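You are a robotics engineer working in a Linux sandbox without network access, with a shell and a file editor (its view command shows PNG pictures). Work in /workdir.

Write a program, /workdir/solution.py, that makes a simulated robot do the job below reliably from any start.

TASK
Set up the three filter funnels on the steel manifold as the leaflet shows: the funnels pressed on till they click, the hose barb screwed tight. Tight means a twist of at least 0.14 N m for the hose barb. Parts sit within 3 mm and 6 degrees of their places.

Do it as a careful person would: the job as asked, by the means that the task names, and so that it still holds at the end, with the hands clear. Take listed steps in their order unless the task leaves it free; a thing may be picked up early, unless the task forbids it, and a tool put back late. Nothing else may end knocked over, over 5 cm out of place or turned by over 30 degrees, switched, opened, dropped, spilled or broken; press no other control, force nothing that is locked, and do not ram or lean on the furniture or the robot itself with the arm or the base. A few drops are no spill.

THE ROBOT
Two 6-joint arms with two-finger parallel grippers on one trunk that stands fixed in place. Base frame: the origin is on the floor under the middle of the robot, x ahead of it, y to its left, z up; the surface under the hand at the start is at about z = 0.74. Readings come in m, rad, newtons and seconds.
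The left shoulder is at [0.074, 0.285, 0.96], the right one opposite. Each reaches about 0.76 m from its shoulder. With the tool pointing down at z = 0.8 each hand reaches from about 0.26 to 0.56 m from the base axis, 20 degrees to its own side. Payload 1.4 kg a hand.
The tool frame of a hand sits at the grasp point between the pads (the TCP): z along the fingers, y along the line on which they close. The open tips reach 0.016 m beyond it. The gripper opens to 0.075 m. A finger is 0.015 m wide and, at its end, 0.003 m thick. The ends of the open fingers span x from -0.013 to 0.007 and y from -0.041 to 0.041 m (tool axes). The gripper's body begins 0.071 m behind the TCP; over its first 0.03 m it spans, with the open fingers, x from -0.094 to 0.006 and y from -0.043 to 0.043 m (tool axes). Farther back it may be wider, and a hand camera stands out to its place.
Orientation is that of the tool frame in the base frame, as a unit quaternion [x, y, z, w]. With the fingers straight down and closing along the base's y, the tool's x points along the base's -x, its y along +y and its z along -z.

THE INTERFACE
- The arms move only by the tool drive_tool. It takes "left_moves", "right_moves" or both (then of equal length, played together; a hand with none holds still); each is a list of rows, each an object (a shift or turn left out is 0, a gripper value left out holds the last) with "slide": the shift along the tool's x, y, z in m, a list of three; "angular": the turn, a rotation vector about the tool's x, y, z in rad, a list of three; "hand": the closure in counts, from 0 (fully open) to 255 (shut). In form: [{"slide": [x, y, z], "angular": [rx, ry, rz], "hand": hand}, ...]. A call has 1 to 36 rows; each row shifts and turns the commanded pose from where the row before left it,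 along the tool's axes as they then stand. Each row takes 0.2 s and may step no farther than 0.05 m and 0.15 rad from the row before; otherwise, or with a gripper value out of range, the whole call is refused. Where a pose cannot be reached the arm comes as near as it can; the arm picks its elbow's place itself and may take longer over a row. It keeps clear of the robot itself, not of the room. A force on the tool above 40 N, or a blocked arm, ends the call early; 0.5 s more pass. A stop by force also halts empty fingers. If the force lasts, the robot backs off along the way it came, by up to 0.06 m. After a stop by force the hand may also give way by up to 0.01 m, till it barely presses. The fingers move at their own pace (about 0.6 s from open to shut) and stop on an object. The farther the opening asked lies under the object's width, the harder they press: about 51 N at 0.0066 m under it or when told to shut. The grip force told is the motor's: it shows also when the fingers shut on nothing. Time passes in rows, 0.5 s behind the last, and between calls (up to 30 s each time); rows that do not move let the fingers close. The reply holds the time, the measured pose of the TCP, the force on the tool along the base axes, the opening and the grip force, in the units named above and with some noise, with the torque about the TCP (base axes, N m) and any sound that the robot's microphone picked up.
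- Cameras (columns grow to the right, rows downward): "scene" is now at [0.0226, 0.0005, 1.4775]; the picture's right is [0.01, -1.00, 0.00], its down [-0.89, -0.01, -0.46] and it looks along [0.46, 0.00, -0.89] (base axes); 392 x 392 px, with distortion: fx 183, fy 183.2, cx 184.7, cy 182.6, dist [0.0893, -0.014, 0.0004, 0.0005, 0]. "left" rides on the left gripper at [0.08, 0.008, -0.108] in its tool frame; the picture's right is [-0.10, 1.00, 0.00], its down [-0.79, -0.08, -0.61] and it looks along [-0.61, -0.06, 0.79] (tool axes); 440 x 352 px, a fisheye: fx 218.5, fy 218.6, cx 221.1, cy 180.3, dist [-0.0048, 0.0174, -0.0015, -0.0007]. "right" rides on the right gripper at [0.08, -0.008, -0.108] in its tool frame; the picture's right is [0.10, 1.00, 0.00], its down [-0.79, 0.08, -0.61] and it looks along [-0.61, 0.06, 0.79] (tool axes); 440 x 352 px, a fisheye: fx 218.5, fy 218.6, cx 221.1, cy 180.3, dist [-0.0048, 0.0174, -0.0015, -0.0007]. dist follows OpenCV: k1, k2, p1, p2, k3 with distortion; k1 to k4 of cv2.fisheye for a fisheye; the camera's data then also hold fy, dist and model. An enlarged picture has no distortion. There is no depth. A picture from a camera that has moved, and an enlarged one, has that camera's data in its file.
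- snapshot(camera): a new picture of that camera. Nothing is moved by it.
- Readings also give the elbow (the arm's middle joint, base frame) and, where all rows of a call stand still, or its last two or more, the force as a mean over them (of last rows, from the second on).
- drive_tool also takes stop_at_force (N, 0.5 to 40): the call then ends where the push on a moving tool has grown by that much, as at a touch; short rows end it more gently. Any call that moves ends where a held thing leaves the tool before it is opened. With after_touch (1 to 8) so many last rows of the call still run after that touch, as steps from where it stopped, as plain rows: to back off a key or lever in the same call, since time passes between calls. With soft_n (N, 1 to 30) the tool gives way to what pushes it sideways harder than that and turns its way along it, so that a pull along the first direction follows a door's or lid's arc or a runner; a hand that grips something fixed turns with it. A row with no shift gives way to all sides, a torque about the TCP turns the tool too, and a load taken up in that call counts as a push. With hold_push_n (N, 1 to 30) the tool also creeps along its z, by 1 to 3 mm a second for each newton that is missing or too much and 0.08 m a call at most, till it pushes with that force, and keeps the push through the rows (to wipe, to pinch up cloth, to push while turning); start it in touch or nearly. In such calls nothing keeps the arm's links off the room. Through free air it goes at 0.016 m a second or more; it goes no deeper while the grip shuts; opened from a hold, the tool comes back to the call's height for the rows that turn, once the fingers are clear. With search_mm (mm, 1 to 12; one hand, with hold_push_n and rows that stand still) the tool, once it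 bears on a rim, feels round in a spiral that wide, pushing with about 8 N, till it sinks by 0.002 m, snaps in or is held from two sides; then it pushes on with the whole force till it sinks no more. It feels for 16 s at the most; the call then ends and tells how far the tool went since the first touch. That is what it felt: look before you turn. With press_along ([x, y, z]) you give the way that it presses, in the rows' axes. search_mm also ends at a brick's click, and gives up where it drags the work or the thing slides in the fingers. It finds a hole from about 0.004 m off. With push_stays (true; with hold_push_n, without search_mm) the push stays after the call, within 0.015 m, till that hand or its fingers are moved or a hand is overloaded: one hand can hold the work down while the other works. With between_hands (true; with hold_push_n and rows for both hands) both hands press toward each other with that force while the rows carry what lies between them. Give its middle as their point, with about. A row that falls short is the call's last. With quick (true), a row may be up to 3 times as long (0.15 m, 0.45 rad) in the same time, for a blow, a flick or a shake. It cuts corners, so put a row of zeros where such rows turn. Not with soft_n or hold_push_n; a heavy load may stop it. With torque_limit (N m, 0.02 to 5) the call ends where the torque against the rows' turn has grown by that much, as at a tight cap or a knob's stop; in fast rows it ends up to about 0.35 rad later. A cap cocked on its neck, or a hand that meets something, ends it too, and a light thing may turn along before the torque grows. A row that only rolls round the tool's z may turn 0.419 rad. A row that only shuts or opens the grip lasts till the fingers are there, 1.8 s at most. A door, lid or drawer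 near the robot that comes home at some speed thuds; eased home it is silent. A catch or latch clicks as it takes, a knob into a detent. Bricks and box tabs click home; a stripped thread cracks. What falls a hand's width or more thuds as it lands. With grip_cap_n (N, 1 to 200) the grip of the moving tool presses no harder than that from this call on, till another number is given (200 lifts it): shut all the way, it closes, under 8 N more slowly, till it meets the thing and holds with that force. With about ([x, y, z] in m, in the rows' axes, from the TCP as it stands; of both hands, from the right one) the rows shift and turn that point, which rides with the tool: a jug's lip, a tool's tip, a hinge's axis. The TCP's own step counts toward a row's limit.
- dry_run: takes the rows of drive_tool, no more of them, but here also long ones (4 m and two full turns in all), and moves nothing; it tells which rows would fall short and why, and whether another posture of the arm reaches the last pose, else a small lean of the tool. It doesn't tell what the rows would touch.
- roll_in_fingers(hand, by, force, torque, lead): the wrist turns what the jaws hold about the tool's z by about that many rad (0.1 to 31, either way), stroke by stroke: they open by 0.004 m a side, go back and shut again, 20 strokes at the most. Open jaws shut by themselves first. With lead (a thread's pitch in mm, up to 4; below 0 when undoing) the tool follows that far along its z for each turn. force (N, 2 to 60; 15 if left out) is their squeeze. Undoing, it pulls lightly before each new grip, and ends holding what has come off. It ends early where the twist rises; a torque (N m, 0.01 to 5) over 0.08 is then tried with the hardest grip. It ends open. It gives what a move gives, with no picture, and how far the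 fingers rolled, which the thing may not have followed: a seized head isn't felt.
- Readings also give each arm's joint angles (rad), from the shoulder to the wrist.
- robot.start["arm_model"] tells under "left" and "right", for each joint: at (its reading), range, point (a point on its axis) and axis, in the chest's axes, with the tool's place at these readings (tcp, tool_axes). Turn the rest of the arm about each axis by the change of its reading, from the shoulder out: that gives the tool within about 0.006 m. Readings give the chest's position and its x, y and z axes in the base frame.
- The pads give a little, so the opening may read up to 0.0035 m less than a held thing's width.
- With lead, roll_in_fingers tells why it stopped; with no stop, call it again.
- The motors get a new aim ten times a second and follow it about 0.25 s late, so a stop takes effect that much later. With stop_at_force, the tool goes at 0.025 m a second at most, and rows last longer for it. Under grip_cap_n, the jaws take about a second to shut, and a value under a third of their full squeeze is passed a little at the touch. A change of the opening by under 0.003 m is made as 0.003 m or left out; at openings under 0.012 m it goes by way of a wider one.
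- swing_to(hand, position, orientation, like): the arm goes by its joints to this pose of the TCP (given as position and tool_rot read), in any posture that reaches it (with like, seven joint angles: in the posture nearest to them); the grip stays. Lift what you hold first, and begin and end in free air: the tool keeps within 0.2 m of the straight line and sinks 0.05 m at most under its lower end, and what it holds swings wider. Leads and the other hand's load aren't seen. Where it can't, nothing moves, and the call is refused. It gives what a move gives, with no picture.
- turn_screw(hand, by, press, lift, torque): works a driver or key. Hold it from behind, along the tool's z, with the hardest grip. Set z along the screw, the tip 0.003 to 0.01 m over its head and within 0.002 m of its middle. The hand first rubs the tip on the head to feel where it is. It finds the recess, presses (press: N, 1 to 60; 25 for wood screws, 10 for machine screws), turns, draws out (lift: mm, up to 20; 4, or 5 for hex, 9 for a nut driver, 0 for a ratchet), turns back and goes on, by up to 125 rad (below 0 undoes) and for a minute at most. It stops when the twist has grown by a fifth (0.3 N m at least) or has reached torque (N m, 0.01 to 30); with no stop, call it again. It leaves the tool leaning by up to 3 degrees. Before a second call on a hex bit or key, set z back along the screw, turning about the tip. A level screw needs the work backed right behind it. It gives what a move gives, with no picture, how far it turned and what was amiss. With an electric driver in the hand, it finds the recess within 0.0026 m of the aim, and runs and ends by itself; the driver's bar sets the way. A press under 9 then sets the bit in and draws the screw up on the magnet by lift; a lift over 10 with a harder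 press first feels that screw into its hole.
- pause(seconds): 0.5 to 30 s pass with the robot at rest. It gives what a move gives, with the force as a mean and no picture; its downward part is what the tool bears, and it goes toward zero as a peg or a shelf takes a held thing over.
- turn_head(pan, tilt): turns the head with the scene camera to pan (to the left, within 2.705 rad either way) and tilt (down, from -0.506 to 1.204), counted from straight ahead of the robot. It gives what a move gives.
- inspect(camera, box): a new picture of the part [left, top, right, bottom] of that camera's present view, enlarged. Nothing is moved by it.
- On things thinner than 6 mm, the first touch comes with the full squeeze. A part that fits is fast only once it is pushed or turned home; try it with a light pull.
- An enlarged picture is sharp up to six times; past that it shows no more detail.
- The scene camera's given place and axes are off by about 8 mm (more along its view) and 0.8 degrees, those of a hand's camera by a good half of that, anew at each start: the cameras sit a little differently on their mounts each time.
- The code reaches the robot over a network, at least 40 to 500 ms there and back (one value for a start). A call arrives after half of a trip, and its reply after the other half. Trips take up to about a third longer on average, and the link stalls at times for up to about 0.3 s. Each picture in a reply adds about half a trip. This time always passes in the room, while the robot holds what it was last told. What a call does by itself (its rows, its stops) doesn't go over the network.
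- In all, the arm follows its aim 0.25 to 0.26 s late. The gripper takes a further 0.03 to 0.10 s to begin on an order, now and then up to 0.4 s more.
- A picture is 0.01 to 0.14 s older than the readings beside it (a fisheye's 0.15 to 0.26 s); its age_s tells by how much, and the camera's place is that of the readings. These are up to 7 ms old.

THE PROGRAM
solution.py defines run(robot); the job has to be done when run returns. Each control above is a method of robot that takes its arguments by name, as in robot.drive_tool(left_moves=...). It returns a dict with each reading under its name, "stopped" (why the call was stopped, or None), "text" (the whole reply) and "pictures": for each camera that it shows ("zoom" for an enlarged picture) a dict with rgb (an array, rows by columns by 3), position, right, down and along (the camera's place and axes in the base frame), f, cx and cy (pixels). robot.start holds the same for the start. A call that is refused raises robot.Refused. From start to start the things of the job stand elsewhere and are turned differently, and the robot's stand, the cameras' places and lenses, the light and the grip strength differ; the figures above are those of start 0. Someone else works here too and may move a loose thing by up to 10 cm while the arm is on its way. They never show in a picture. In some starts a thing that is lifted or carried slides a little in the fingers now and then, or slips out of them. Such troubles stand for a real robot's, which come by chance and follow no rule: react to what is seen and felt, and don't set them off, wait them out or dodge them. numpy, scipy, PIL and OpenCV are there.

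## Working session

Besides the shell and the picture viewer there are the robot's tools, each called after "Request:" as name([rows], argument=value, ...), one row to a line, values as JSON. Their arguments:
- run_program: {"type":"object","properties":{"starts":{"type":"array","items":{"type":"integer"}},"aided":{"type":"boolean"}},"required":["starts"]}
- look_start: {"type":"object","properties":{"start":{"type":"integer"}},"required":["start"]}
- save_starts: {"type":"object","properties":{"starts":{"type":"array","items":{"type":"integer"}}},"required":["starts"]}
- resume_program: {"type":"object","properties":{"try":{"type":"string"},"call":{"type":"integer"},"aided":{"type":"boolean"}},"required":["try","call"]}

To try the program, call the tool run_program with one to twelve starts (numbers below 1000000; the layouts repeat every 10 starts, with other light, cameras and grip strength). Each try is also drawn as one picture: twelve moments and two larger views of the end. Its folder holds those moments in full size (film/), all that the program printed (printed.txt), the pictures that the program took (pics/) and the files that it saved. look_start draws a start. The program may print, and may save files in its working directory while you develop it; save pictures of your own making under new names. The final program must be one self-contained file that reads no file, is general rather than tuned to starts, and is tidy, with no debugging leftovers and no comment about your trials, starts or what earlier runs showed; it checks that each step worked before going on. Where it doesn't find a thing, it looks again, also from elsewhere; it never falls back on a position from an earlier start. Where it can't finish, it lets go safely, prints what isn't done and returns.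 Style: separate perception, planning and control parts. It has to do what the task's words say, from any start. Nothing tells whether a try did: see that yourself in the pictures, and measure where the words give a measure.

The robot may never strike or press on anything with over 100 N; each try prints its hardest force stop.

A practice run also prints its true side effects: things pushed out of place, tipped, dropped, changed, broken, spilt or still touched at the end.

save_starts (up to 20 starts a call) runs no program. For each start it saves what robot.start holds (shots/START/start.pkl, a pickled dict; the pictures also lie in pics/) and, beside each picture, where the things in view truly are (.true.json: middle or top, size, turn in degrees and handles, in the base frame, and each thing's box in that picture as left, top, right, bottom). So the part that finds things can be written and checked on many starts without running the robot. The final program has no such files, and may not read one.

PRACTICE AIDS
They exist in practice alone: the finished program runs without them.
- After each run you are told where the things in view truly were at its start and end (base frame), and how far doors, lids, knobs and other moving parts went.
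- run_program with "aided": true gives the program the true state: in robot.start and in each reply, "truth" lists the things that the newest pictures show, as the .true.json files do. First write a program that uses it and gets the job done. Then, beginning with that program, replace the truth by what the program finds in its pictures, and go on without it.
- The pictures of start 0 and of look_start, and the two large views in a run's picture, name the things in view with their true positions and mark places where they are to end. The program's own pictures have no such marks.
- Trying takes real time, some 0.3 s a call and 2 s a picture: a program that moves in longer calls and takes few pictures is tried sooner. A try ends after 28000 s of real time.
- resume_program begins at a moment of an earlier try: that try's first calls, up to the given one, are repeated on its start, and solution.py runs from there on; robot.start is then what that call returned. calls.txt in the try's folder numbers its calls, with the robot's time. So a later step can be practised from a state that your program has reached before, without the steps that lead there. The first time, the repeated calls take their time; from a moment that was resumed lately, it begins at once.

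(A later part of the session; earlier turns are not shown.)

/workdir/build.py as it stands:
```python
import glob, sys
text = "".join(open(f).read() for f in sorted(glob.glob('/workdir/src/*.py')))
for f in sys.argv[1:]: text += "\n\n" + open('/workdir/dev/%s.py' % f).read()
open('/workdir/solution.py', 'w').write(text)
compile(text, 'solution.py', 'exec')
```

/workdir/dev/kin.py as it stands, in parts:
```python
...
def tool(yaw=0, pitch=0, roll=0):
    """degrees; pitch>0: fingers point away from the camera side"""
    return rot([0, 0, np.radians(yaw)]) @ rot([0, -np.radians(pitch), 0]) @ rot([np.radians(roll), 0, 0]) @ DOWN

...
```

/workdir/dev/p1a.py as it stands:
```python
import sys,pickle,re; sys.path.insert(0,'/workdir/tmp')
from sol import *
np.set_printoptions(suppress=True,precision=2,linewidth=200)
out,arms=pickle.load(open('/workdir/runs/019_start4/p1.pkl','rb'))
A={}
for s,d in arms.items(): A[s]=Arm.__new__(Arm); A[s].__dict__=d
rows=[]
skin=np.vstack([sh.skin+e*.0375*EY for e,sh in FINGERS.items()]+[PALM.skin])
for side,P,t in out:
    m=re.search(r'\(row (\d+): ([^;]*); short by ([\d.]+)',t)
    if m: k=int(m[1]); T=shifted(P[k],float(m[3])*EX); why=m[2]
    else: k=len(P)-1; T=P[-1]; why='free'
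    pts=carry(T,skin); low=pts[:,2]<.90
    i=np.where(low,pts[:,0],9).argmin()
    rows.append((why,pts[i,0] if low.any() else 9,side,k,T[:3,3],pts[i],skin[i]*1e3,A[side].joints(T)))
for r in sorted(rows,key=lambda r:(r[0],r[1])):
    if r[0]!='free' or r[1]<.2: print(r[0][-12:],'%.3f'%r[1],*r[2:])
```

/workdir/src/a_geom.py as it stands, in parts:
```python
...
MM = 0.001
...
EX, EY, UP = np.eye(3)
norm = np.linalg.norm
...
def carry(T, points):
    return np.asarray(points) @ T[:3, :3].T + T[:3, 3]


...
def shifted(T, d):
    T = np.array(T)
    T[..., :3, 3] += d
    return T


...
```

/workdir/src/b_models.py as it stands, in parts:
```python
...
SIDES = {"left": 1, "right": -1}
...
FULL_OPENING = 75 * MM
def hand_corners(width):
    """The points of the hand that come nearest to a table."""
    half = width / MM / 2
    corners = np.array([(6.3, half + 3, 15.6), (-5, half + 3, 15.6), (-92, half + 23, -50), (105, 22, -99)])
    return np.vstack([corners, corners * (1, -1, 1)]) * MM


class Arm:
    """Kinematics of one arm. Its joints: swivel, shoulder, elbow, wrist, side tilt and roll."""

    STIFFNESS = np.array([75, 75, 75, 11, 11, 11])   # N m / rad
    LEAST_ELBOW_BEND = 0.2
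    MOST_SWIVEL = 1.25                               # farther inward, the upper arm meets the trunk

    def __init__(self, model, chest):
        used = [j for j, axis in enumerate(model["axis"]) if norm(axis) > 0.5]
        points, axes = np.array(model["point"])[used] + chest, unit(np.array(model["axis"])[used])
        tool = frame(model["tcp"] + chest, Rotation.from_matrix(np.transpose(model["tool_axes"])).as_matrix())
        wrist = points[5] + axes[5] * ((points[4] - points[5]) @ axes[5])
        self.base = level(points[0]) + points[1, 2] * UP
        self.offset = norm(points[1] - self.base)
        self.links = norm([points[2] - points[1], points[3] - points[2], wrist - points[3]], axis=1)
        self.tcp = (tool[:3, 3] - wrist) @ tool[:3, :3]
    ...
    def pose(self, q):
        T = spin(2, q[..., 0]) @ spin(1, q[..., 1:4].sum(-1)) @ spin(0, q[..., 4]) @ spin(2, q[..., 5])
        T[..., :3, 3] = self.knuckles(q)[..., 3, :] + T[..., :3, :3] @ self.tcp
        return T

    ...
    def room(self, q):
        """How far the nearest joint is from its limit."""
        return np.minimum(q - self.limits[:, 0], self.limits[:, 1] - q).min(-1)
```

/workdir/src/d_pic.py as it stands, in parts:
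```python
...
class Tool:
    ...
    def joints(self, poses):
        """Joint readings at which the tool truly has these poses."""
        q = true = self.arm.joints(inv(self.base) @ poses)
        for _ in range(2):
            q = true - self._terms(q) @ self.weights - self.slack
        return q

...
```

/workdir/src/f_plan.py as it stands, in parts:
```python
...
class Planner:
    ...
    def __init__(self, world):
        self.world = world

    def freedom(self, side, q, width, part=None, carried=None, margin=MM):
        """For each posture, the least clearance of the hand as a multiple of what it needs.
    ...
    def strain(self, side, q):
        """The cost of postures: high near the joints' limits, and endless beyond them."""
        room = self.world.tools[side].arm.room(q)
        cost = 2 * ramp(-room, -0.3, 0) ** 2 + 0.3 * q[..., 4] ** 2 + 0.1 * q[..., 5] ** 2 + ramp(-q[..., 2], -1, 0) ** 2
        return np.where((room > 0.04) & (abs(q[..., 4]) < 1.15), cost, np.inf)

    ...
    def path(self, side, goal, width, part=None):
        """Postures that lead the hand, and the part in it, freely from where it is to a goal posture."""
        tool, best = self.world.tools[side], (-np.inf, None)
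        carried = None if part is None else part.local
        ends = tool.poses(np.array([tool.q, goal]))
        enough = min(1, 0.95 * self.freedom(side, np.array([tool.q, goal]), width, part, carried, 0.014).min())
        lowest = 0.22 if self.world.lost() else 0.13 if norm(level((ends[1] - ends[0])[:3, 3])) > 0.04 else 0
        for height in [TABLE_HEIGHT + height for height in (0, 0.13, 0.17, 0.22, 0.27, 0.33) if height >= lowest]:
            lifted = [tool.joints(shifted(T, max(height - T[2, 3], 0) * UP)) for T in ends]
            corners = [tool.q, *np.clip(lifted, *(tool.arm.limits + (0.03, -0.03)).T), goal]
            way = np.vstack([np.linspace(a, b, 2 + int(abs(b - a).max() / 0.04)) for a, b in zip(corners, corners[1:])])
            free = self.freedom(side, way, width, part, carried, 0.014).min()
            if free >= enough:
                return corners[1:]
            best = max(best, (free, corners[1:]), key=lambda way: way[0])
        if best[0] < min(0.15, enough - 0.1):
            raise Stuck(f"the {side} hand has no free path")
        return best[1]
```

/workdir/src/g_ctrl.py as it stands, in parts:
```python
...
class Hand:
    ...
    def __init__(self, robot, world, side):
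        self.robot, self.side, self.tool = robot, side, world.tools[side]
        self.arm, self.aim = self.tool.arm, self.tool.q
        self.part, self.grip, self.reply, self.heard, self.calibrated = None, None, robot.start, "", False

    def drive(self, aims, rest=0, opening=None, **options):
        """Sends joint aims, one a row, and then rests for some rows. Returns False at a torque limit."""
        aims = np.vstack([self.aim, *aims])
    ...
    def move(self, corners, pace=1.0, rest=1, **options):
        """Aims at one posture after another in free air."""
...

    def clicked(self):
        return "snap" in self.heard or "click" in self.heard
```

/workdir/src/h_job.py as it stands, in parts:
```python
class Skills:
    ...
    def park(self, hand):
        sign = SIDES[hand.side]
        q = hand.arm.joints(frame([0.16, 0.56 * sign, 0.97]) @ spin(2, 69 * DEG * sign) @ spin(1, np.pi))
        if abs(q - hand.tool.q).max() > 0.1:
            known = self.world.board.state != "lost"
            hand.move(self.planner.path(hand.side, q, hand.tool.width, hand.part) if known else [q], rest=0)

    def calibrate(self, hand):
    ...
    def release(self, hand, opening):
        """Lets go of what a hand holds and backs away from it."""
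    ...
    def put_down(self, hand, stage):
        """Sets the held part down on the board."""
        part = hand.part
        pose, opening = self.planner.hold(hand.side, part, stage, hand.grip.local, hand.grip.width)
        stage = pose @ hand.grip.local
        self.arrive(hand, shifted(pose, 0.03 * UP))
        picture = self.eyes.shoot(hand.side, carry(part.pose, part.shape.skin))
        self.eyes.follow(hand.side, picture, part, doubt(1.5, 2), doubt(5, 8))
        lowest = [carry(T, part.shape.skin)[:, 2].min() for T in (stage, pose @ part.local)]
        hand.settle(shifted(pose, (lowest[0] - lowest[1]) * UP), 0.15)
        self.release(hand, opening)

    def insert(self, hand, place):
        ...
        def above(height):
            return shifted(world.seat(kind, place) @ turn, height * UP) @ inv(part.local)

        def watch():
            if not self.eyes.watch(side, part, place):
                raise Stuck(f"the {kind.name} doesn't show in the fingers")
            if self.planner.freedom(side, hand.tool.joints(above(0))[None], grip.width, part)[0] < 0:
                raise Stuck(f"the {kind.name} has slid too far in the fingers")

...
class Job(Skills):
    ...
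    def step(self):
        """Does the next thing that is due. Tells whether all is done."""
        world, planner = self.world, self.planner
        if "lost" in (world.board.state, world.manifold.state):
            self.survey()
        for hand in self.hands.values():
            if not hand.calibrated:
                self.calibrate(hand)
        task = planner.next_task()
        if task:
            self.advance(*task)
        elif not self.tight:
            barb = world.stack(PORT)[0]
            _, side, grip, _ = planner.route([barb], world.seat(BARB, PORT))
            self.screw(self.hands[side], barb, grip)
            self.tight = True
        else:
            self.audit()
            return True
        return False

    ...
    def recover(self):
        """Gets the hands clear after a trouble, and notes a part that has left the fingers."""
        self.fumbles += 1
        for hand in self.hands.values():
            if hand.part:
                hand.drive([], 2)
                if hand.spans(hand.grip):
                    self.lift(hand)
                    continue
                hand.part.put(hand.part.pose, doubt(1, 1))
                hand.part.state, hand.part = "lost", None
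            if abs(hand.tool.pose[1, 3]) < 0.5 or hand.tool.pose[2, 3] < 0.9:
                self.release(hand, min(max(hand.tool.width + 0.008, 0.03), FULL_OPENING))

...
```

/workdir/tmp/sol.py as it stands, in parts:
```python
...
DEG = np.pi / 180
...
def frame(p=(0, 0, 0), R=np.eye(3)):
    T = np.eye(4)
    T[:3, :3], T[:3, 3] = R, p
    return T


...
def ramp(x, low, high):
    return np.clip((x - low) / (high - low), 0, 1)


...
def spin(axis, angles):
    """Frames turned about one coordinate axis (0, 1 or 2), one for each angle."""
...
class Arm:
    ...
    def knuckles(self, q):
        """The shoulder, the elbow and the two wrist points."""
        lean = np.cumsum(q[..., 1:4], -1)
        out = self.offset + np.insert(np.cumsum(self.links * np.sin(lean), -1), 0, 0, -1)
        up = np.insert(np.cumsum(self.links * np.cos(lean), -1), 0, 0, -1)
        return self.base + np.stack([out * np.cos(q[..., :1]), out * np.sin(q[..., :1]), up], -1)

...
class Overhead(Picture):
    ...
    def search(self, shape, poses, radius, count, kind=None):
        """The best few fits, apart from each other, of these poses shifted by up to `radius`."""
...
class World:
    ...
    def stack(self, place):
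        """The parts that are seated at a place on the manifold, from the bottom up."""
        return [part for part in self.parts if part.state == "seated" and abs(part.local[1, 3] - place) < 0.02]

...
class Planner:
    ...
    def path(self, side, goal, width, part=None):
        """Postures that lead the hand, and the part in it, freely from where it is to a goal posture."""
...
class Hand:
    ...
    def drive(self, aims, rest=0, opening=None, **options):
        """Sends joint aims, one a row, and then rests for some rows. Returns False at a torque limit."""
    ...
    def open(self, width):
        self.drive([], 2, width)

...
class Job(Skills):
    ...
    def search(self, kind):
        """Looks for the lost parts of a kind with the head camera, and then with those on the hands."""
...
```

```bash
cd /workdir && cat > dev/p1b.py <<'EOF'
exec(open('dev/p1a.py').read().split("rows=[]")[0])
half=37.5
C=np.array([(6.3, half + 3, 15.6), (-5, half + 3, 15.6), (-94, half + 23, -50),(-94,half+23,-70),(6,half+23,-50),(6,half+23,-70), (105, 22, -99),(105,22,-135),(-76,20,-200),(-12,20,-200)])
C=np.vstack([C,C*(1,-1,1)])*MM
def clr(arm,T):
    q=arm.joints(T); p=carry(T,C); k=arm.knuckles(q)
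    d=np.stack([p[:,0]-.15,abs(p[:,1])-.55,p[:,2]-.895],-1).max(-1).min()
    a,b=k[0],k[1]; t=np.clip((p-a)@(b-a)/((b-a)@(b-a)),0,1); e=norm(p-a-t[:,None]*(b-a),axis=1).min()
    return d,e,q
R=[]
for side,P,t in out:
    m=re.search(r'\(row (\d+): ([^;]*); short by ([\d.]+)',t)
    if m: k=int(m[1]); T=shifted(P[k],float(m[3])*EX); why=m[2]
    else: k=len(P)-1; T=P[-1]; why='free'
    R.append((why[-10:],*clr(A[side],T),k,T[:3,3]))
B=sorted([r for r in R if r[0]!='free'],key=lambda r:-r[1])
for r in B[:28]+B[-6:]: print(r[0],'%.3f %.3f'%r[1:3],*r[3:])
print()
for r in sorted([r for r in R if r[0]=='free'],key=lambda r:r[1])[:6]: print(r[0],'%.3f %.3f'%r[1:3],*r[3:])
for r in sorted(R,key=lambda r:r[2])[:10]: print(r[0],'%.3f %.3f'%r[1:3],*r[3:])
EOF
OMP_NUM_THREADS=1 python3 dev/p1b.py; sed -n 215,250p src/d_pic.py; sed -n 140,254p src/a_geom.py
```

```text
bot's body 0.046 0.039 [-0.32 -0.32  2.18  1.1   0.27 -0.01] 27 [ 0.21 -0.4   0.9 ]
bot's body 0.044 0.024 [-0.15 -0.59  2.34  0.91  0.01 -0.23] 24 [ 0.25 -0.34  0.9 ]
bot's body 0.040 0.038 [ 0.53 -0.46  2.27  0.91  0.11 -0.13] 24 [0.25 0.38 0.9 ]
bot's body 0.028 0.046 [ 0.28 -0.19  2.29  0.85 -0.13 -0.03] 25 [0.24 0.37 0.85]
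bot's body 0.028 0.041 [-0.66 -0.51  2.26  1.19 -0.2  -0.5 ] 30 [0.18 0.22 0.9 ]
bot's body 0.024 0.052 [-0.31 -0.74  2.37  1.24 -0.34 -1.31] 28 [0.2  0.27 0.9 ]
bot's body 0.021 0.034 [-0.26 -0.82  2.48  0.84 -0.02 -0.35] 25 [ 0.24 -0.36  0.9 ]
bot's body 0.019 0.041 [-0.13 -0.87  2.49  0.9   0.19  0.44] 25 [0.23 0.26 0.9 ]
bot's body 0.017 0.141 [-0.8   0.07  2.05  1.19  0.22  1.42] 28 [ 0.21 -0.44  0.85]
bot's body 0.017 0.126 [-0.04  0.19  2.55  0.35  0.65  1.68] 24 [0.24 0.23 0.76]
bot's body 0.017 0.040 [ 0.11 -0.65  2.44  0.69 -0.01 -0.23] 21 [0.28 0.32 0.9 ]
bot's body 0.017 0.143 [-0.61  0.    2.49  0.18  0.52  0.73] 26 [0.23 0.11 0.8 ]
bot's body 0.017 0.125 [-0.11  0.06  2.36  0.86  0.09 -1.89] 25 [0.24 0.22 0.8 ]
bot's body 0.016 0.120 [-0.33 -0.1   2.52  0.72 -0.63 -1.71] 25 [0.24 0.3  0.8 ]
bot's body 0.016 0.120 [-0.02  0.36  2.62  0.06 -0.58  1.5 ] 25 [0.23 0.42 0.77]
bot's body 0.016 0.155 [ 1.02  0.78  1.71  1.09  0.23 -0.46] 26 [ 0.23 -0.14  0.76]
bot's body 0.016 0.175 [ 1.1   0.66  1.78  0.85  0.26 -0.46] 25 [ 0.24 -0.08  0.76]
bot's body 0.016 0.218 [ 0.97  0.39  2.09  0.25 -0.3  -0.54] 26 [ 0.22 -0.01  0.77]
bot's body 0.016 0.127 [-1.01  0.65  1.91  1.31 -0.75  0.65] 22 [0.26 0.22 0.85]
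bot's body 0.016 0.118 [-0.96  0.78  1.84  1.26 -0.52  0.46] 25 [0.23 0.22 0.8 ]
bot's body 0.016 0.153 [-0.41  0.1   2.44  0.5   0.19  1.56] 23 [0.26 0.23 0.77]
bot's body 0.016 0.144 [ 0.36  0.63  2.61 -0.47 -0.62  1.92] 26 [ 0.23 -0.1   0.76]
bot's body 0.016 0.130 [ 0.56  0.21  2.28  0.87  0.21 -0.87] 27 [ 0.22 -0.28  0.8 ]
bot's body 0.016 0.113 [0.01 0.11 2.62 0.26 0.   1.82] 23 [0.26 0.34 0.76]
bot's body 0.016 0.133 [-0.06  0.2   2.5   0.48 -0.08  1.37] 26 [ 0.22 -0.25  0.76]
bot's body 0.016 0.111 [-0.81  0.11  2.26  0.65 -0.07  0.59] 25 [0.23 0.17 0.8 ]
bot's body 0.016 0.120 [ 0.   -0.2   2.51  0.81 -0.87  1.43] 28 [0.21 0.46 0.9 ]
bot's body 0.016 0.063 [-0.21 -0.68  2.4   1.21 -0.65 -0.92] 29 [0.2  0.34 0.9 ]
bot's body -0.034 0.077 [ 0.28 -0.71  2.72  0.37 -0.05  0.02] 23 [0.26 0.37 0.85]
bot's body -0.038 0.251 [ 1.04  0.59  1.86  0.5  -0.13  1.38] 30 [0.19 0.05 0.76]
bot's body -0.040 0.249 [1.09 0.5  1.88 0.59 0.06 1.4 ] 29 [0.19 0.03 0.77]
bot's body -0.043 0.085 [ 0.03 -0.32  2.65  0.39 -0.02 -0.45] 25 [0.24 0.29 0.8 ]
bot's body -0.045 0.135 [-0.91  0.3   2.21  0.7  -0.24 -0.73] 30 [0.19 0.15 0.77]
bot's body -0.047 0.157 [-0.75  0.15  2.38  0.53 -0.16 -1.14] 28 [ 0.2  -0.45  0.77]

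free -0.071 0.121 [ 1.5   1.08  1.56  1.46  0.41 -0.3 ] 33 [0.15 0.46 0.77]
free -0.070 0.118 [-1.5   1.05  1.69  1.36 -0.48  0.34] 32 [ 0.16 -0.44  0.77]
free -0.059 0.107 [ 1.37  0.77  1.74  1.34  0.29 -0.22] 33 [0.15 0.46 0.8 ]
free -0.053 0.166 [ 1.44  0.67  1.83  1.08  0.21 -0.73] 33 [0.15 0.5  0.77]
free -0.052 0.082 [-1.06  0.37  2.17  0.78 -0.06 -0.07] 33 [ 0.15 -0.45  0.77]
free -0.051 0.135 [-1.52  0.91  1.8   1.16 -0.59  0.51] 30 [ 0.18 -0.47  0.77]
bot's body 0.044 0.024 [-0.15 -0.59  2.34  0.91  0.01 -0.23] 24 [ 0.25 -0.34  0.9 ]
bot's body 0.009 0.024 [ 0.86 -0.64  2.37  0.94  0.02 -0.28] 30 [ 0.19 -0.17  0.9 ]
bot's body 0.002 0.034 [-0.34 -0.38  2.44  0.71 -0.21 -0.15] 24 [ 0.25 -0.34  0.85]
bot's body 0.021 0.034 [-0.26 -0.82  2.48  0.84 -0.02 -0.35] 25 [ 0.24 -0.36  0.9 ]
bot's body 0.010 0.036 [ 0.05  0.13  2.34  0.87 -0.13  0.29] 31 [0.18 0.34 0.8 ]
bot's body 0.040 0.038 [ 0.53 -0.46  2.27  0.91  0.11 -0.13] 24 [0.25 0.38 0.9 ]
bot's body 0.046 0.039 [-0.32 -0.32  2.18  1.1   0.27 -0.01] 27 [ 0.21 -0.4   0.9 ]
bot's body 0.017 0.040 [ 0.11 -0.65  2.44  0.69 -0.01 -0.23] 21 [0.28 0.32 0.9 ]
bot's body 0.028 0.041 [-0.66 -0.51  2.26  1.19 -0.2  -0.5 ] 30 [0.18 0.22 0.9 ]
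free -0.012 0.041 [-1.01 -0.16  2.11  1.37 -0.08  0.3 ] 33 [ 0.15 -0.39  0.9 ]
    def joints(self, poses):
        """Joint readings at which the tool truly has these poses."""
        q = true = self.arm.joints(inv(self.base) @ poses)
        for _ in range(2):
            q = true - self._terms(q) @ self.weights - self.slack
        return q

    def lean(self, q, force, point):
        """How far the aim has to lie beyond readings q for the tool to press straight down at a point."""
        screws = adjoint(self.base) @ self.arm.screws(q + self._terms(q) @ self.weights)
        return -force * np.concatenate([UP, np.cross(point, UP)]) @ screws / Arm.STIFFNESS

    def _refresh(self):
        self.pose = self.poses(self.q)

    def follow(self, q):
        """The joints have moved on to q, so the play in them has settled anew."""
        keep = np.exp(-np.abs(q - self.q) / 0.05)
        self.belief.loosen(slice(self.span.start, self.span.start + 6), self.PLAY * np.sqrt(1 - keep ** 2), keep)
        self.weights[:6] *= keep
        self.slack = np.clip(self.slack - 0.5 * (q - self.q), -self.BACKLASH, self.BACKLASH)
        self.q = q
        self._refresh()

    def correct(self, step):
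        self.weights = self.weights + step[:22]
        self.base = self.base @ frame(self.arm.base) @ twist(step[22:]) @ frame(-self.arm.base)
        self._refresh()

    def screws(self):
        J, terms = np.zeros((6, len(self.belief.cov))), self._terms(self.q)
        joints = adjoint(self.base) @ self.arm.screws(self.q + terms @ self.weights)
        J[:, self.span] = np.hstack([joints @ terms, adjoint(self.base @ frame(self.arm.base))])
        return J

    @property
    enter = np.maximum(np.maximum((-b - root) / a, np.minimum(t0, t1)), 0)
    leave = np.minimum(np.minimum((-b + root) / a, np.maximum(t0, t1)), 1)
    return np.where(enter < leave, enter, 1.0)


def unscreened(eye, points, screens):
    """Which points eye sees past all the screens, given as shapes with their poses."""
    seen = np.ones(len(points), bool)
    for shape, pose in screens:
        back = inv(pose)
        seen[seen] = ~shape.hides(carry(back, eye), carry(back, points[seen]), -0.15 * MM)
    return seen


class Shape:
    """A body of cylinders and convex blocks, with the edges that a camera sees on it.

    It is built in mm and answers in m.
    """

    def __init__(self):
        self.cylinders, self.blocks, self.rings, self.flanks, self.lines = [], [], [], [], []
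        self.skin = np.zeros((0, 3))

    def _cover(self, points):
        self.skin = np.unique(np.vstack([self.skin, points]).round(6), axis=0)
        self.low, self.high = self.skin.min(0), self.skin.max(0)
        self.middle = (self.low + self.high) / 2
        self.reach = norm(self.skin - self.middle, axis=1).max()

    def ring(self, z, r, at=np.eye(4)):
        self.rings.append((at, z * MM, r * MM))
        return self

    def polyline(self, points):
        self.lines += list(zip(np.array(points[:-1]) * MM, np.array(points[1:]) * MM))
        self._cover(np.array(points) * MM)
        return self

    def cylinder(self, z0, z1, r, at=np.eye(4), bevel=(0, 0), ends=(True, True), taper=0):
        """Adds a cylinder along the z axis of `at`; `ends` tells which rims show as edges."""
        self.cylinders.append((at, (z0 + bevel[0]) * MM, (z1 - bevel[1]) * MM, (r - taper) * MM))
        self.flanks.append((*self.cylinders[-1], r * MM))
        for z, cut, inward, drawn in zip((z0, z1), bevel, (1, -1), ends):
            if drawn:
                self.ring(z + inward * cut, r, at)
            if drawn and cut:
                self.ring(z, r - cut, at)
        around = spin(2, np.linspace(0, 2 * np.pi, 16 if r > 12 else 8, endpoint=False))[:, :3, 0]
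        heights = np.linspace(z0, z1, 2 + int((z1 - z0) / 20))
        self._cover(carry(at, np.vstack([r * around + z * UP for z in heights]) * MM))
        return self

    def block(self, corners, spacing=20):
        """Adds the convex hull of the corners; the skin gets points along its edges."""
        corners = np.array(corners) * MM
        hull = ConvexHull(corners)
        self.blocks.append(np.unique(hull.equations.round(7), axis=0))
        sides = {tuple(sorted(pair)) for face in hull.simplices for pair in itertools.combinations(face, 2)}
        for a, b in corners[np.array(sorted(sides))]:
            corners = np.vstack([corners, np.linspace(a, b, 2 + int(norm(b - a) / (spacing * MM)))[1:-1]])
        self._cover(corners)
        return self

    def box(self, low, high, uprights=True, spacing=20):
        (x0, y0, z0), (x1, y1, z1) = low, high
        outline = [(x0, y0), (x1, y0), (x1, y1), (x0, y1)]
        self.polyline([(x, y, z1) for x, y in outline + outline[:1]])
        for x, y in outline if uprights else []:
            self.polyline([(x, y, z0), (x, y, z1)])
        return self.block(list(itertools.product(*zip(low, high))), spacing)

    def edges(self, eye, step):
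        """Points and tangents on the creases and on the outline, as far as eye sees them."""
        points, tangents, lines = [], [], list(self.lines)
        for at, z, r in self.rings:
            count = int(np.clip(2 * np.pi * r / step, 8, 90)) if r > min(1.8 * step, 7 * MM) else 0
            a = np.linspace(0, 2 * np.pi, count, endpoint=False)
            c, s = np.cos(a)[:, None], np.sin(a)[:, None]
            points.append(at[:3, 3] + z * at[:3, 2] + r * (c * at[:3, 0] + s * at[:3, 1]))
            tangents.append(c * at[:3, 1] - s * at[:3, 0])
        for at, z0, z1, r1, r0 in self.flanks:
            x, y, z = (eye - at[:3, 3]) @ at[:3, :3]
            cos = (r0 + (r1 - r0) * (z - z0) / (z1 - z0)) / (np.hypot(x, y) + 1e-9)
            for a in np.arctan2(y, x) + np.arccos(cos) * np.array([-1, 1]) if abs(cos) < 0.95 else []:
                lines.append(carry(at, np.outer([r0, r1], heading(a)) + np.outer([z0, z1], UP)))
        for a, b in lines:
            n = int(np.clip(norm(np.cross(b - a, unit(a + b - 2 * eye))) / step, 1, 60))
            points.append(a + (np.arange(n)[:, None] + 0.5) / n * (b - a))
            tangents.append(np.tile(unit(b - a), (n, 1)))
        points, tangents = np.vstack(points), np.vstack(tangents)
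        seen = ~self.hides(eye, points, -0.15 * MM)
        return points[seen], tangents[seen]

    def hides(self, eye, points, grow):
        """Which points lie behind this body, grown by `grow`, as seen from eye."""
        hidden = np.zeros(len(points), bool)
        for cylinder in self.cylinders:
            hidden |= pierce(cylinder, eye, points, grow) < 1
        for planes in self.blocks:
            rate = (points - eye) @ planes[:, :3].T + 1e-12
            t = (grow - planes[:, 3] - planes[:, :3] @ eye) / rate
            hidden |= np.where(rate < 0, t, 0).max(1, initial=0) < np.where(rate > 0, t, 1).min(1, initial=1)
        return hidden

    def distance(self, points):
        """A lower bound on each point's signed distance from the body."""
        best = np.full(len(points), np.inf)
        for planes in self.blocks:
            best = np.minimum(best, (planes[:, :3] @ points.T + planes[:, 3:]).max(0))
        for at, z0, z1, r in self.cylinders:
            p = (points - at[:3, 3]) @ at[:3, :3]
            a, b = np.hypot(p[:, 0], p[:, 1]) - r, np.maximum(z0 - p[:, 2], p[:, 2] - z1)
            best = np.minimum(best, np.where(np.minimum(a, b) > 0, np.hypot(a, b), np.maximum(a, b)))
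        return best
```

```bash
cd /workdir && python3 - <<'EOF'
import re
def sub(f,a,b,n=1):
    s=open(f).read(); assert s.count(a)>=1,(f,a); open(f,'w').write(s.replace(a,b) if n==0 else s.replace(a,b,n))
sub('src/b_models.py','''    """The points of the hand that come nearest to a table."""
    half = width / MM / 2
    corners = np.array([(6.3, half + 3, 15.6), (-5, half + 3, 15.6), (-92, half + 23, -50), (105, 22, -99)])
''','''    """The points of the hand that stand out most."""
    half = width / MM / 2
    corners = np.array([(6.3, half + 3, 15.6), (-5, half + 3, 15.6), (-92, half + 23, -50), (-94, half + 23, -70),
                        (6, half + 23, -50), (6, half + 23, -70), (105, 22, -99), (105, 22, -135), (-76, 20, -200)])
''')
sub('src/b_models.py','''        return np.minimum(q - self.limits[:, 0], self.limits[:, 1] - q).min(-1)
''','''        return np.minimum(q - self.limits[:, 0], self.limits[:, 1] - q).min(-1)

    def clearance(self, q):
        """How far the hand is from the room that is kept free round the robot's platform and upper arm."""
        T, knuckles = self.pose(q), self.knuckles(q)
        points = hand_corners(FULL_OPENING) @ T[..., :3, :3].swapaxes(-1, -2) + T[..., None, :3, 3]
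        upper, out = knuckles[..., 1:2, :] - knuckles[..., :1, :], points - knuckles[..., :1, :]
        along = np.clip((out * upper).sum(-1, keepdims=True) / self.links[0] ** 2, 0, 1)
        from_platform = np.maximum(points[..., 0] - self.PLATFORM[0], points[..., 2] - self.PLATFORM[1])
        return np.minimum(from_platform, norm(out - along * upper, axis=-1) - self.GIRTH).min(-1)
''')
sub('src/b_models.py','''the upper arm meets the trunk
''','''the upper arm meets the trunk
    PLATFORM, GIRTH = (0.167, 0.912), 0.053          # its front and top; the upper arm's radius
''')
sub('src/f_plan.py','''        """The cost of postures: high near the joints' limits, and endless beyond them."""
        room = self.world.tools[side].arm.room(q)
        cost = 2 * ramp(-room, -0.3, 0) ** 2 + 0.3 * q[..., 4] ** 2 + 0.1 * q[..., 5] ** 2 + ramp(-q[..., 2], -1, 0) ** 2
''','''        """The cost of postures: high near the arm's limits and where a step has failed, endless beyond the limits."""
        arm = self.world.tools[side].arm
        room = np.array(arm.room(q))
        room[room > 0] = np.minimum(room[room > 0], 8 * arm.clearance(q[room > 0]))
        cost = 2 * ramp(-room, -0.3, 0) ** 2 + 0.3 * q[..., 4] ** 2 + 0.1 * q[..., 5] ** 2 + ramp(-q[..., 2], -1, 0) ** 2
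        for snag in self.snags[side]:
            cost += ramp(-norm(q - snag, axis=-1), -0.9, -0.2)
''')
sub('src/f_plan.py','''        self.world = world

''','''        self.world, self.snags = world, {side: [] for side in SIDES}

''')
sub('src/f_plan.py','''            free = self.freedom(side, way, width, part, carried, 0.014).min()
''','''            if tool.arm.clearance(way).min() < min(2 * MM, tool.arm.clearance(tool.q) - MM):
                continue
            free = self.freedom(side, way, width, part, carried, 0.014).min()
''')
sub('src/h_job.py','hand.tool.joints(above(0))[None]','hand.tool.joints(above(3.5 * MM))[None]')
sub('src/h_job.py','''        for hand in self.hands.values():
            if hand.part:
                hand.drive([], 2)
''','''        for hand in self.hands.values():
            self.planner.snags[hand.side].append(hand.tool.q)
            if hand.part:
                hand.drive([], 2)
''')
EOF
cat > dev/ed.py <<'EOF'
def sub(f,a,b,n=1):
    f='/workdir/'+(f if '/' in f else 'src/'+f)
    s=open(f).read(); assert s.count(a)>=1,(f,a); assert n==0 or s.count(a)==1,('many',f,a); open(f,'w').write(s.replace(a,b))
EOF
cat dev/t4.py; python3 build.py && OMP_NUM_THREADS=1 python3 dev/t4.py 0 4
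```

```text
exec(open('/workdir/dev/lib.py').read())
for n in sys.argv[1:]:
    w=surveyed(n); pl=Planner(w); out=''; t0=time.time()
    for p in w.parts:
        if p.kind in (LID,SUPPORT) and p.pose[2,2]<.9: p.put(w.rest_poses(p.kind,0,p.middle,1)[0],doubt(1,1))
    while pl.next_task():
        kind,y=pl.next_task(); seat=w.seat(kind,y); parts=[p for p in w.parts if p.kind is kind and p.state=='loose']
        if len(parts)==len(kind.places): out+='| '+kind.name[-6:]+' '
        for k in range(4):
            try: part,side,grip,stage=pl.route(parts,seat)
            except Stuck as e: out+='STUCK '; part=parts[0]; break
            out+='%s%d%s'%(side[0],round(grip.pitch/DEG),' ' if stage is None else '>%d>'%round(angle(stage[:3,2],UP)/DEG))
            if stage is None: break
            part.put(stage,doubt(1,1))
        part.put(seat,doubt(1,1),w.manifold); part.state='seated'
    print(n,'t%.0f'%(time.time()-t0),out,flush=True)
0 t29 | r base r40 r25 r15 | upport r15 l20 l-20 | funnel r66 r60 r-48 | el lid l30 l25 l10 | e barb l-60>90>r60 
4 t28 | r base r30 r20 r45 | upport l10 r20 l20 | funnel r54 r60 r-48 | el lid l40 l25 l15 | e barb l108>90>r60 
```

```bash
cd /workdir && python3 - <<'EOF'
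exec(open('dev/ed.py').read())
sub('h_job.py','''        sign = SIDES[hand.side]
        q = hand.arm.joints(frame([0.16, 0.56 * sign, 0.97]) @ spin(2, 69 * DEG * sign) @ spin(1, np.pi))
        if abs(q - hand.tool.q).max() > 0.1:
            known = self.world.board.state != "lost"
            hand.move(self.planner.path(hand.side, q, hand.tool.width, hand.part) if known else [q], rest=0)
''','''        if not hand.parked():
            known = self.world.board.state != "lost"
            hand.move(self.planner.path(hand.side, hand.aside, hand.tool.width, hand.part) if known else [hand.aside], rest=0)
''')
sub('h_job.py','''        for hand in self.hands.values():
            self.planner.snags''','''        for hand in [hand for hand in self.hands.values() if not hand.parked()]:
            self.planner.snags''')
sub('h_job.py','''            if abs(hand.tool.pose[1, 3]) < 0.5 or hand.tool.pose[2, 3] < 0.9:
                self.release(''','''            self.release(''')
sub('g_ctrl.py','''robot.start, "", False
''','''robot.start, "", False
        sign = SIDES[side]
        self.aside = self.arm.joints(frame([0.16, 0.56 * sign, 0.97]) @ spin(2, 69 * DEG * sign) @ spin(1, np.pi))
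''')
sub('g_ctrl.py','''    def clicked(self):''','''    def parked(self):
        return abs(self.aside - self.tool.q).max() < 0.1

    def clicked(self):''')
EOF
python3 build.py log
```

```text
(no output)
```

Request:
run_program(starts=[4,0])

```text
start 4: the program ran to its end; ended at 830 s after 411 calls; force stops 0; side effects: none; picture: runs/020_start4/film.png
truly, at the start (base frame, m): filter base middle [0.579, -0.238, 0.769], turned -3.0 degrees; filter support middle [0.287, 0.09, 0.757], turned -77.0 degrees; funnel lid middle [0.492, 0.225, 0.76], turned -90.0 degrees; filter base middle [0.399, -0.263, 0.769], turned -90.0 degrees; filter support middle [0.271, 0.024, 0.757], turned 82.0 degrees; funnel lid middle [0.348, 0.372, 0.758], turned -2.0 degrees; filter base middle [0.27, -0.228, 0.769], turned -110.0 degrees; filter support middle [0.386, -0.181, 0.757], turned -101.0 degrees; funnel lid middle [0.267, 0.282, 0.76], turned 30.0 degrees; filter funnel middle [0.503, -0.441, 0.768], turned -153.0 degrees; filter funnel middle [0.409, -0.369, 0.776], turned -121.0 degrees; filter funnel middle [0.268, -0.334, 0.775], turned -80.0 degrees; hose barb middle [0.432, 0.37, 0.753], turned 19.0 degrees; steel manifold middle [0.477, -0.02, 0.778], turned -90.0 degrees; blue work board middle [0.427, -0.02, 0.75], turned -90.0 degrees
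truly, at the end (base frame, m): filter base middle [0.478, -0.105, 0.811], turned -13.0 degrees; filter support middle [0.477, -0.006, 0.831], turned -49.0 degrees; funnel lid middle [0.492, 0.225, 0.76], turned -90.0 degrees; filter base middle [0.477, 0.095, 0.811], turned -101.0 degrees; filter support middle [0.477, 0.095, 0.831], turned 128.0 degrees; funnel lid middle [0.348, 0.373, 0.758], turned -2.0 degrees; filter base middle [0.477, -0.005, 0.811], turned -163.0 degrees; filter support middle [0.478, -0.105, 0.831], turned -74.0 degrees; funnel lid middle [0.267, 0.282, 0.76], turned 30.0 degrees; filter funnel middle [0.355, -0.344, 0.783], turned -75.0 degrees; filter funnel middle [0.477, 0.095, 0.86], turned -122.0 degrees; filter funnel middle [0.477, -0.005, 0.86], turned -138.0 degrees; hose barb middle [0.432, 0.37, 0.753], turned 19.0 degrees
   settle  err [-0.7 -1.2 -0.1] F [-0.7  0.5 -0.6] w71.8 [ 3  1 -4  3 -1 -2] 
    shut  30 F [-0.1  0.1 -0.1] w53.3 [ 5  1 -5  6  2 -3] 
PUT [ 356.9 -335.0  748.0] tilt 0 
   pic 143 right | all q0.92 s0 | all q0.91 s0 
   pic 144 right | nnel q0.79 s0 t0.18 [-0.0 -0.0 -0.7] [ 0.3 -1.0] | nnel q0.79 s0 t0.18 [-0.0 -0.0 -0.7] [ 0.4 -1.0] 
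    settle  err [-1.0  0.4  1.8] F [-0.4  0.4 -0.2] w53.3 [ 2  5 -9  4  0  0] Not done: 1 of 3 x filter funnel not in place.
Not done: 3 of 3 x funnel lid not in place.
Not done: 1 of 1 x hose barb not in place.
Not done: the hose barb isn't screwed tight.

                                                                                                                                                                                                                                                                                                                                                                                                                                                                                                                                                                                                                                                                                                                                                                                                                                                                                                                                                                                                                                                                                                                                                                                                                                                                                                                                                                                                                                                                                                                                                                                                                                                                                                                                                                                                                                                                                                                                                                            .

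start 0: the program ran to its end; ended at 493 s after 230 calls; force stops 0; side effects: none; picture: runs/020_start0/film.png
truly, at the start (base frame, m): filter base middle [0.492, -0.213, 0.769], turned -90.0 degrees; filter support middle [0.253, 0.174, 0.75], turned -9.0 degrees; funnel lid middle [0.541, 0.265, 0.76], turned 136.0 degrees; filter base middle [0.368, -0.216, 0.769], turned 66.0 degrees; filter support middle [0.325, -0.066, 0.757], turned -177.0 degrees; funnel lid middle [0.285, 0.355, 0.76], turned 65.0 degrees; filter base middle [0.264, -0.25, 0.769], turned 64.0 degrees; filter support middle [0.37, 0.18, 0.757], turned 91.0 degrees; funnel lid middle [0.381, 0.274, 0.76], turned 131.0 degrees; filter funnel middle [0.415, -0.376, 0.768], turned 171.0 degrees; filter funnel middle [0.504, -0.411, 0.768], turned -106.0 degrees; filter funnel middle [0.284, -0.365, 0.773], turned -85.0 degrees; hose barb middle [0.465, 0.462, 0.753], turned -106.0 degrees; blue work board middle [0.427, 0.03, 0.75], turned -90.0 degrees; steel manifold middle [0.477, 0.03, 0.778], turned -90.0 degrees
truly, at the end (base frame, m): filter base middle [0.477, 0.145, 0.811], turned -74.0 degrees; filter support middle [0.477, 0.144, 0.831], turned 45.0 degrees; funnel lid middle [0.541, 0.265, 0.76], turned 136.0 degrees; filter base middle [0.477, 0.044, 0.811], turned 90.0 degrees; filter support middle [0.478, -0.055, 0.831], turned 161.0 degrees; funnel lid middle [0.285, 0.355, 0.76], turned 65.0 degrees; filter base middle [0.478, -0.055, 0.811], turned 22.0 degrees; filter support middle [0.477, 0.045, 0.831], turned 84.0 degrees; funnel lid middle [0.381, 0.274, 0.76], turned 131.0 degrees; filter funnel middle [0.415, -0.376, 0.768],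 turned 171.0 degrees; filter funnel middle [0.376, -0.236, 0.783], turned 173.0 degrees; filter funnel middle [0.477, 0.145, 0.86], turned 177.0 degrees; hose barb middle [0.465, 0.462, 0.753], turned -106.0 degrees
lt 90 
    settle  err [-1.2 -0.1  0.3] F [ 0.5 -0.1  0.4] w71.8 [  2  -6  10 -15   4   8] 
    shut  30 F [-0.4  0.4  0.0] w53.6 [  1  -7  14 -19   4   9] 
INSERT 0.0 Trying again: the right hand has no free path.

PUT [ 366.2 -235.8  748.0] tilt 0 
   pic 75 right | all q0.76 s1 | all q0.76 s0 
   pic 76 right | nnel q0.88 s0 t1.00 
    settle  err [ 0.2 -0.9  0.9] F [0.7 0.2 0.1] w53.6 [  8   6  -2 -12  12   3] Not done: 2 of 3 x filter funnel not in place.
Not done: 3 of 3 x funnel lid not in place.
Not done: 1 of 1 x hose barb not in place.
Not done: the hose barb isn't screwed tight.

                                                                                                                                                                                                                                                                                                                                                                                                                                                                                                                                                                                                                                                                                                                                                                                                                                                                                                                                                                                                                                                                                                                                                                                                                                                                                                                                                                                                                                                                                                                                                                                                                                                 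                                                                                                                                                                                                                                                                                                                           .
```

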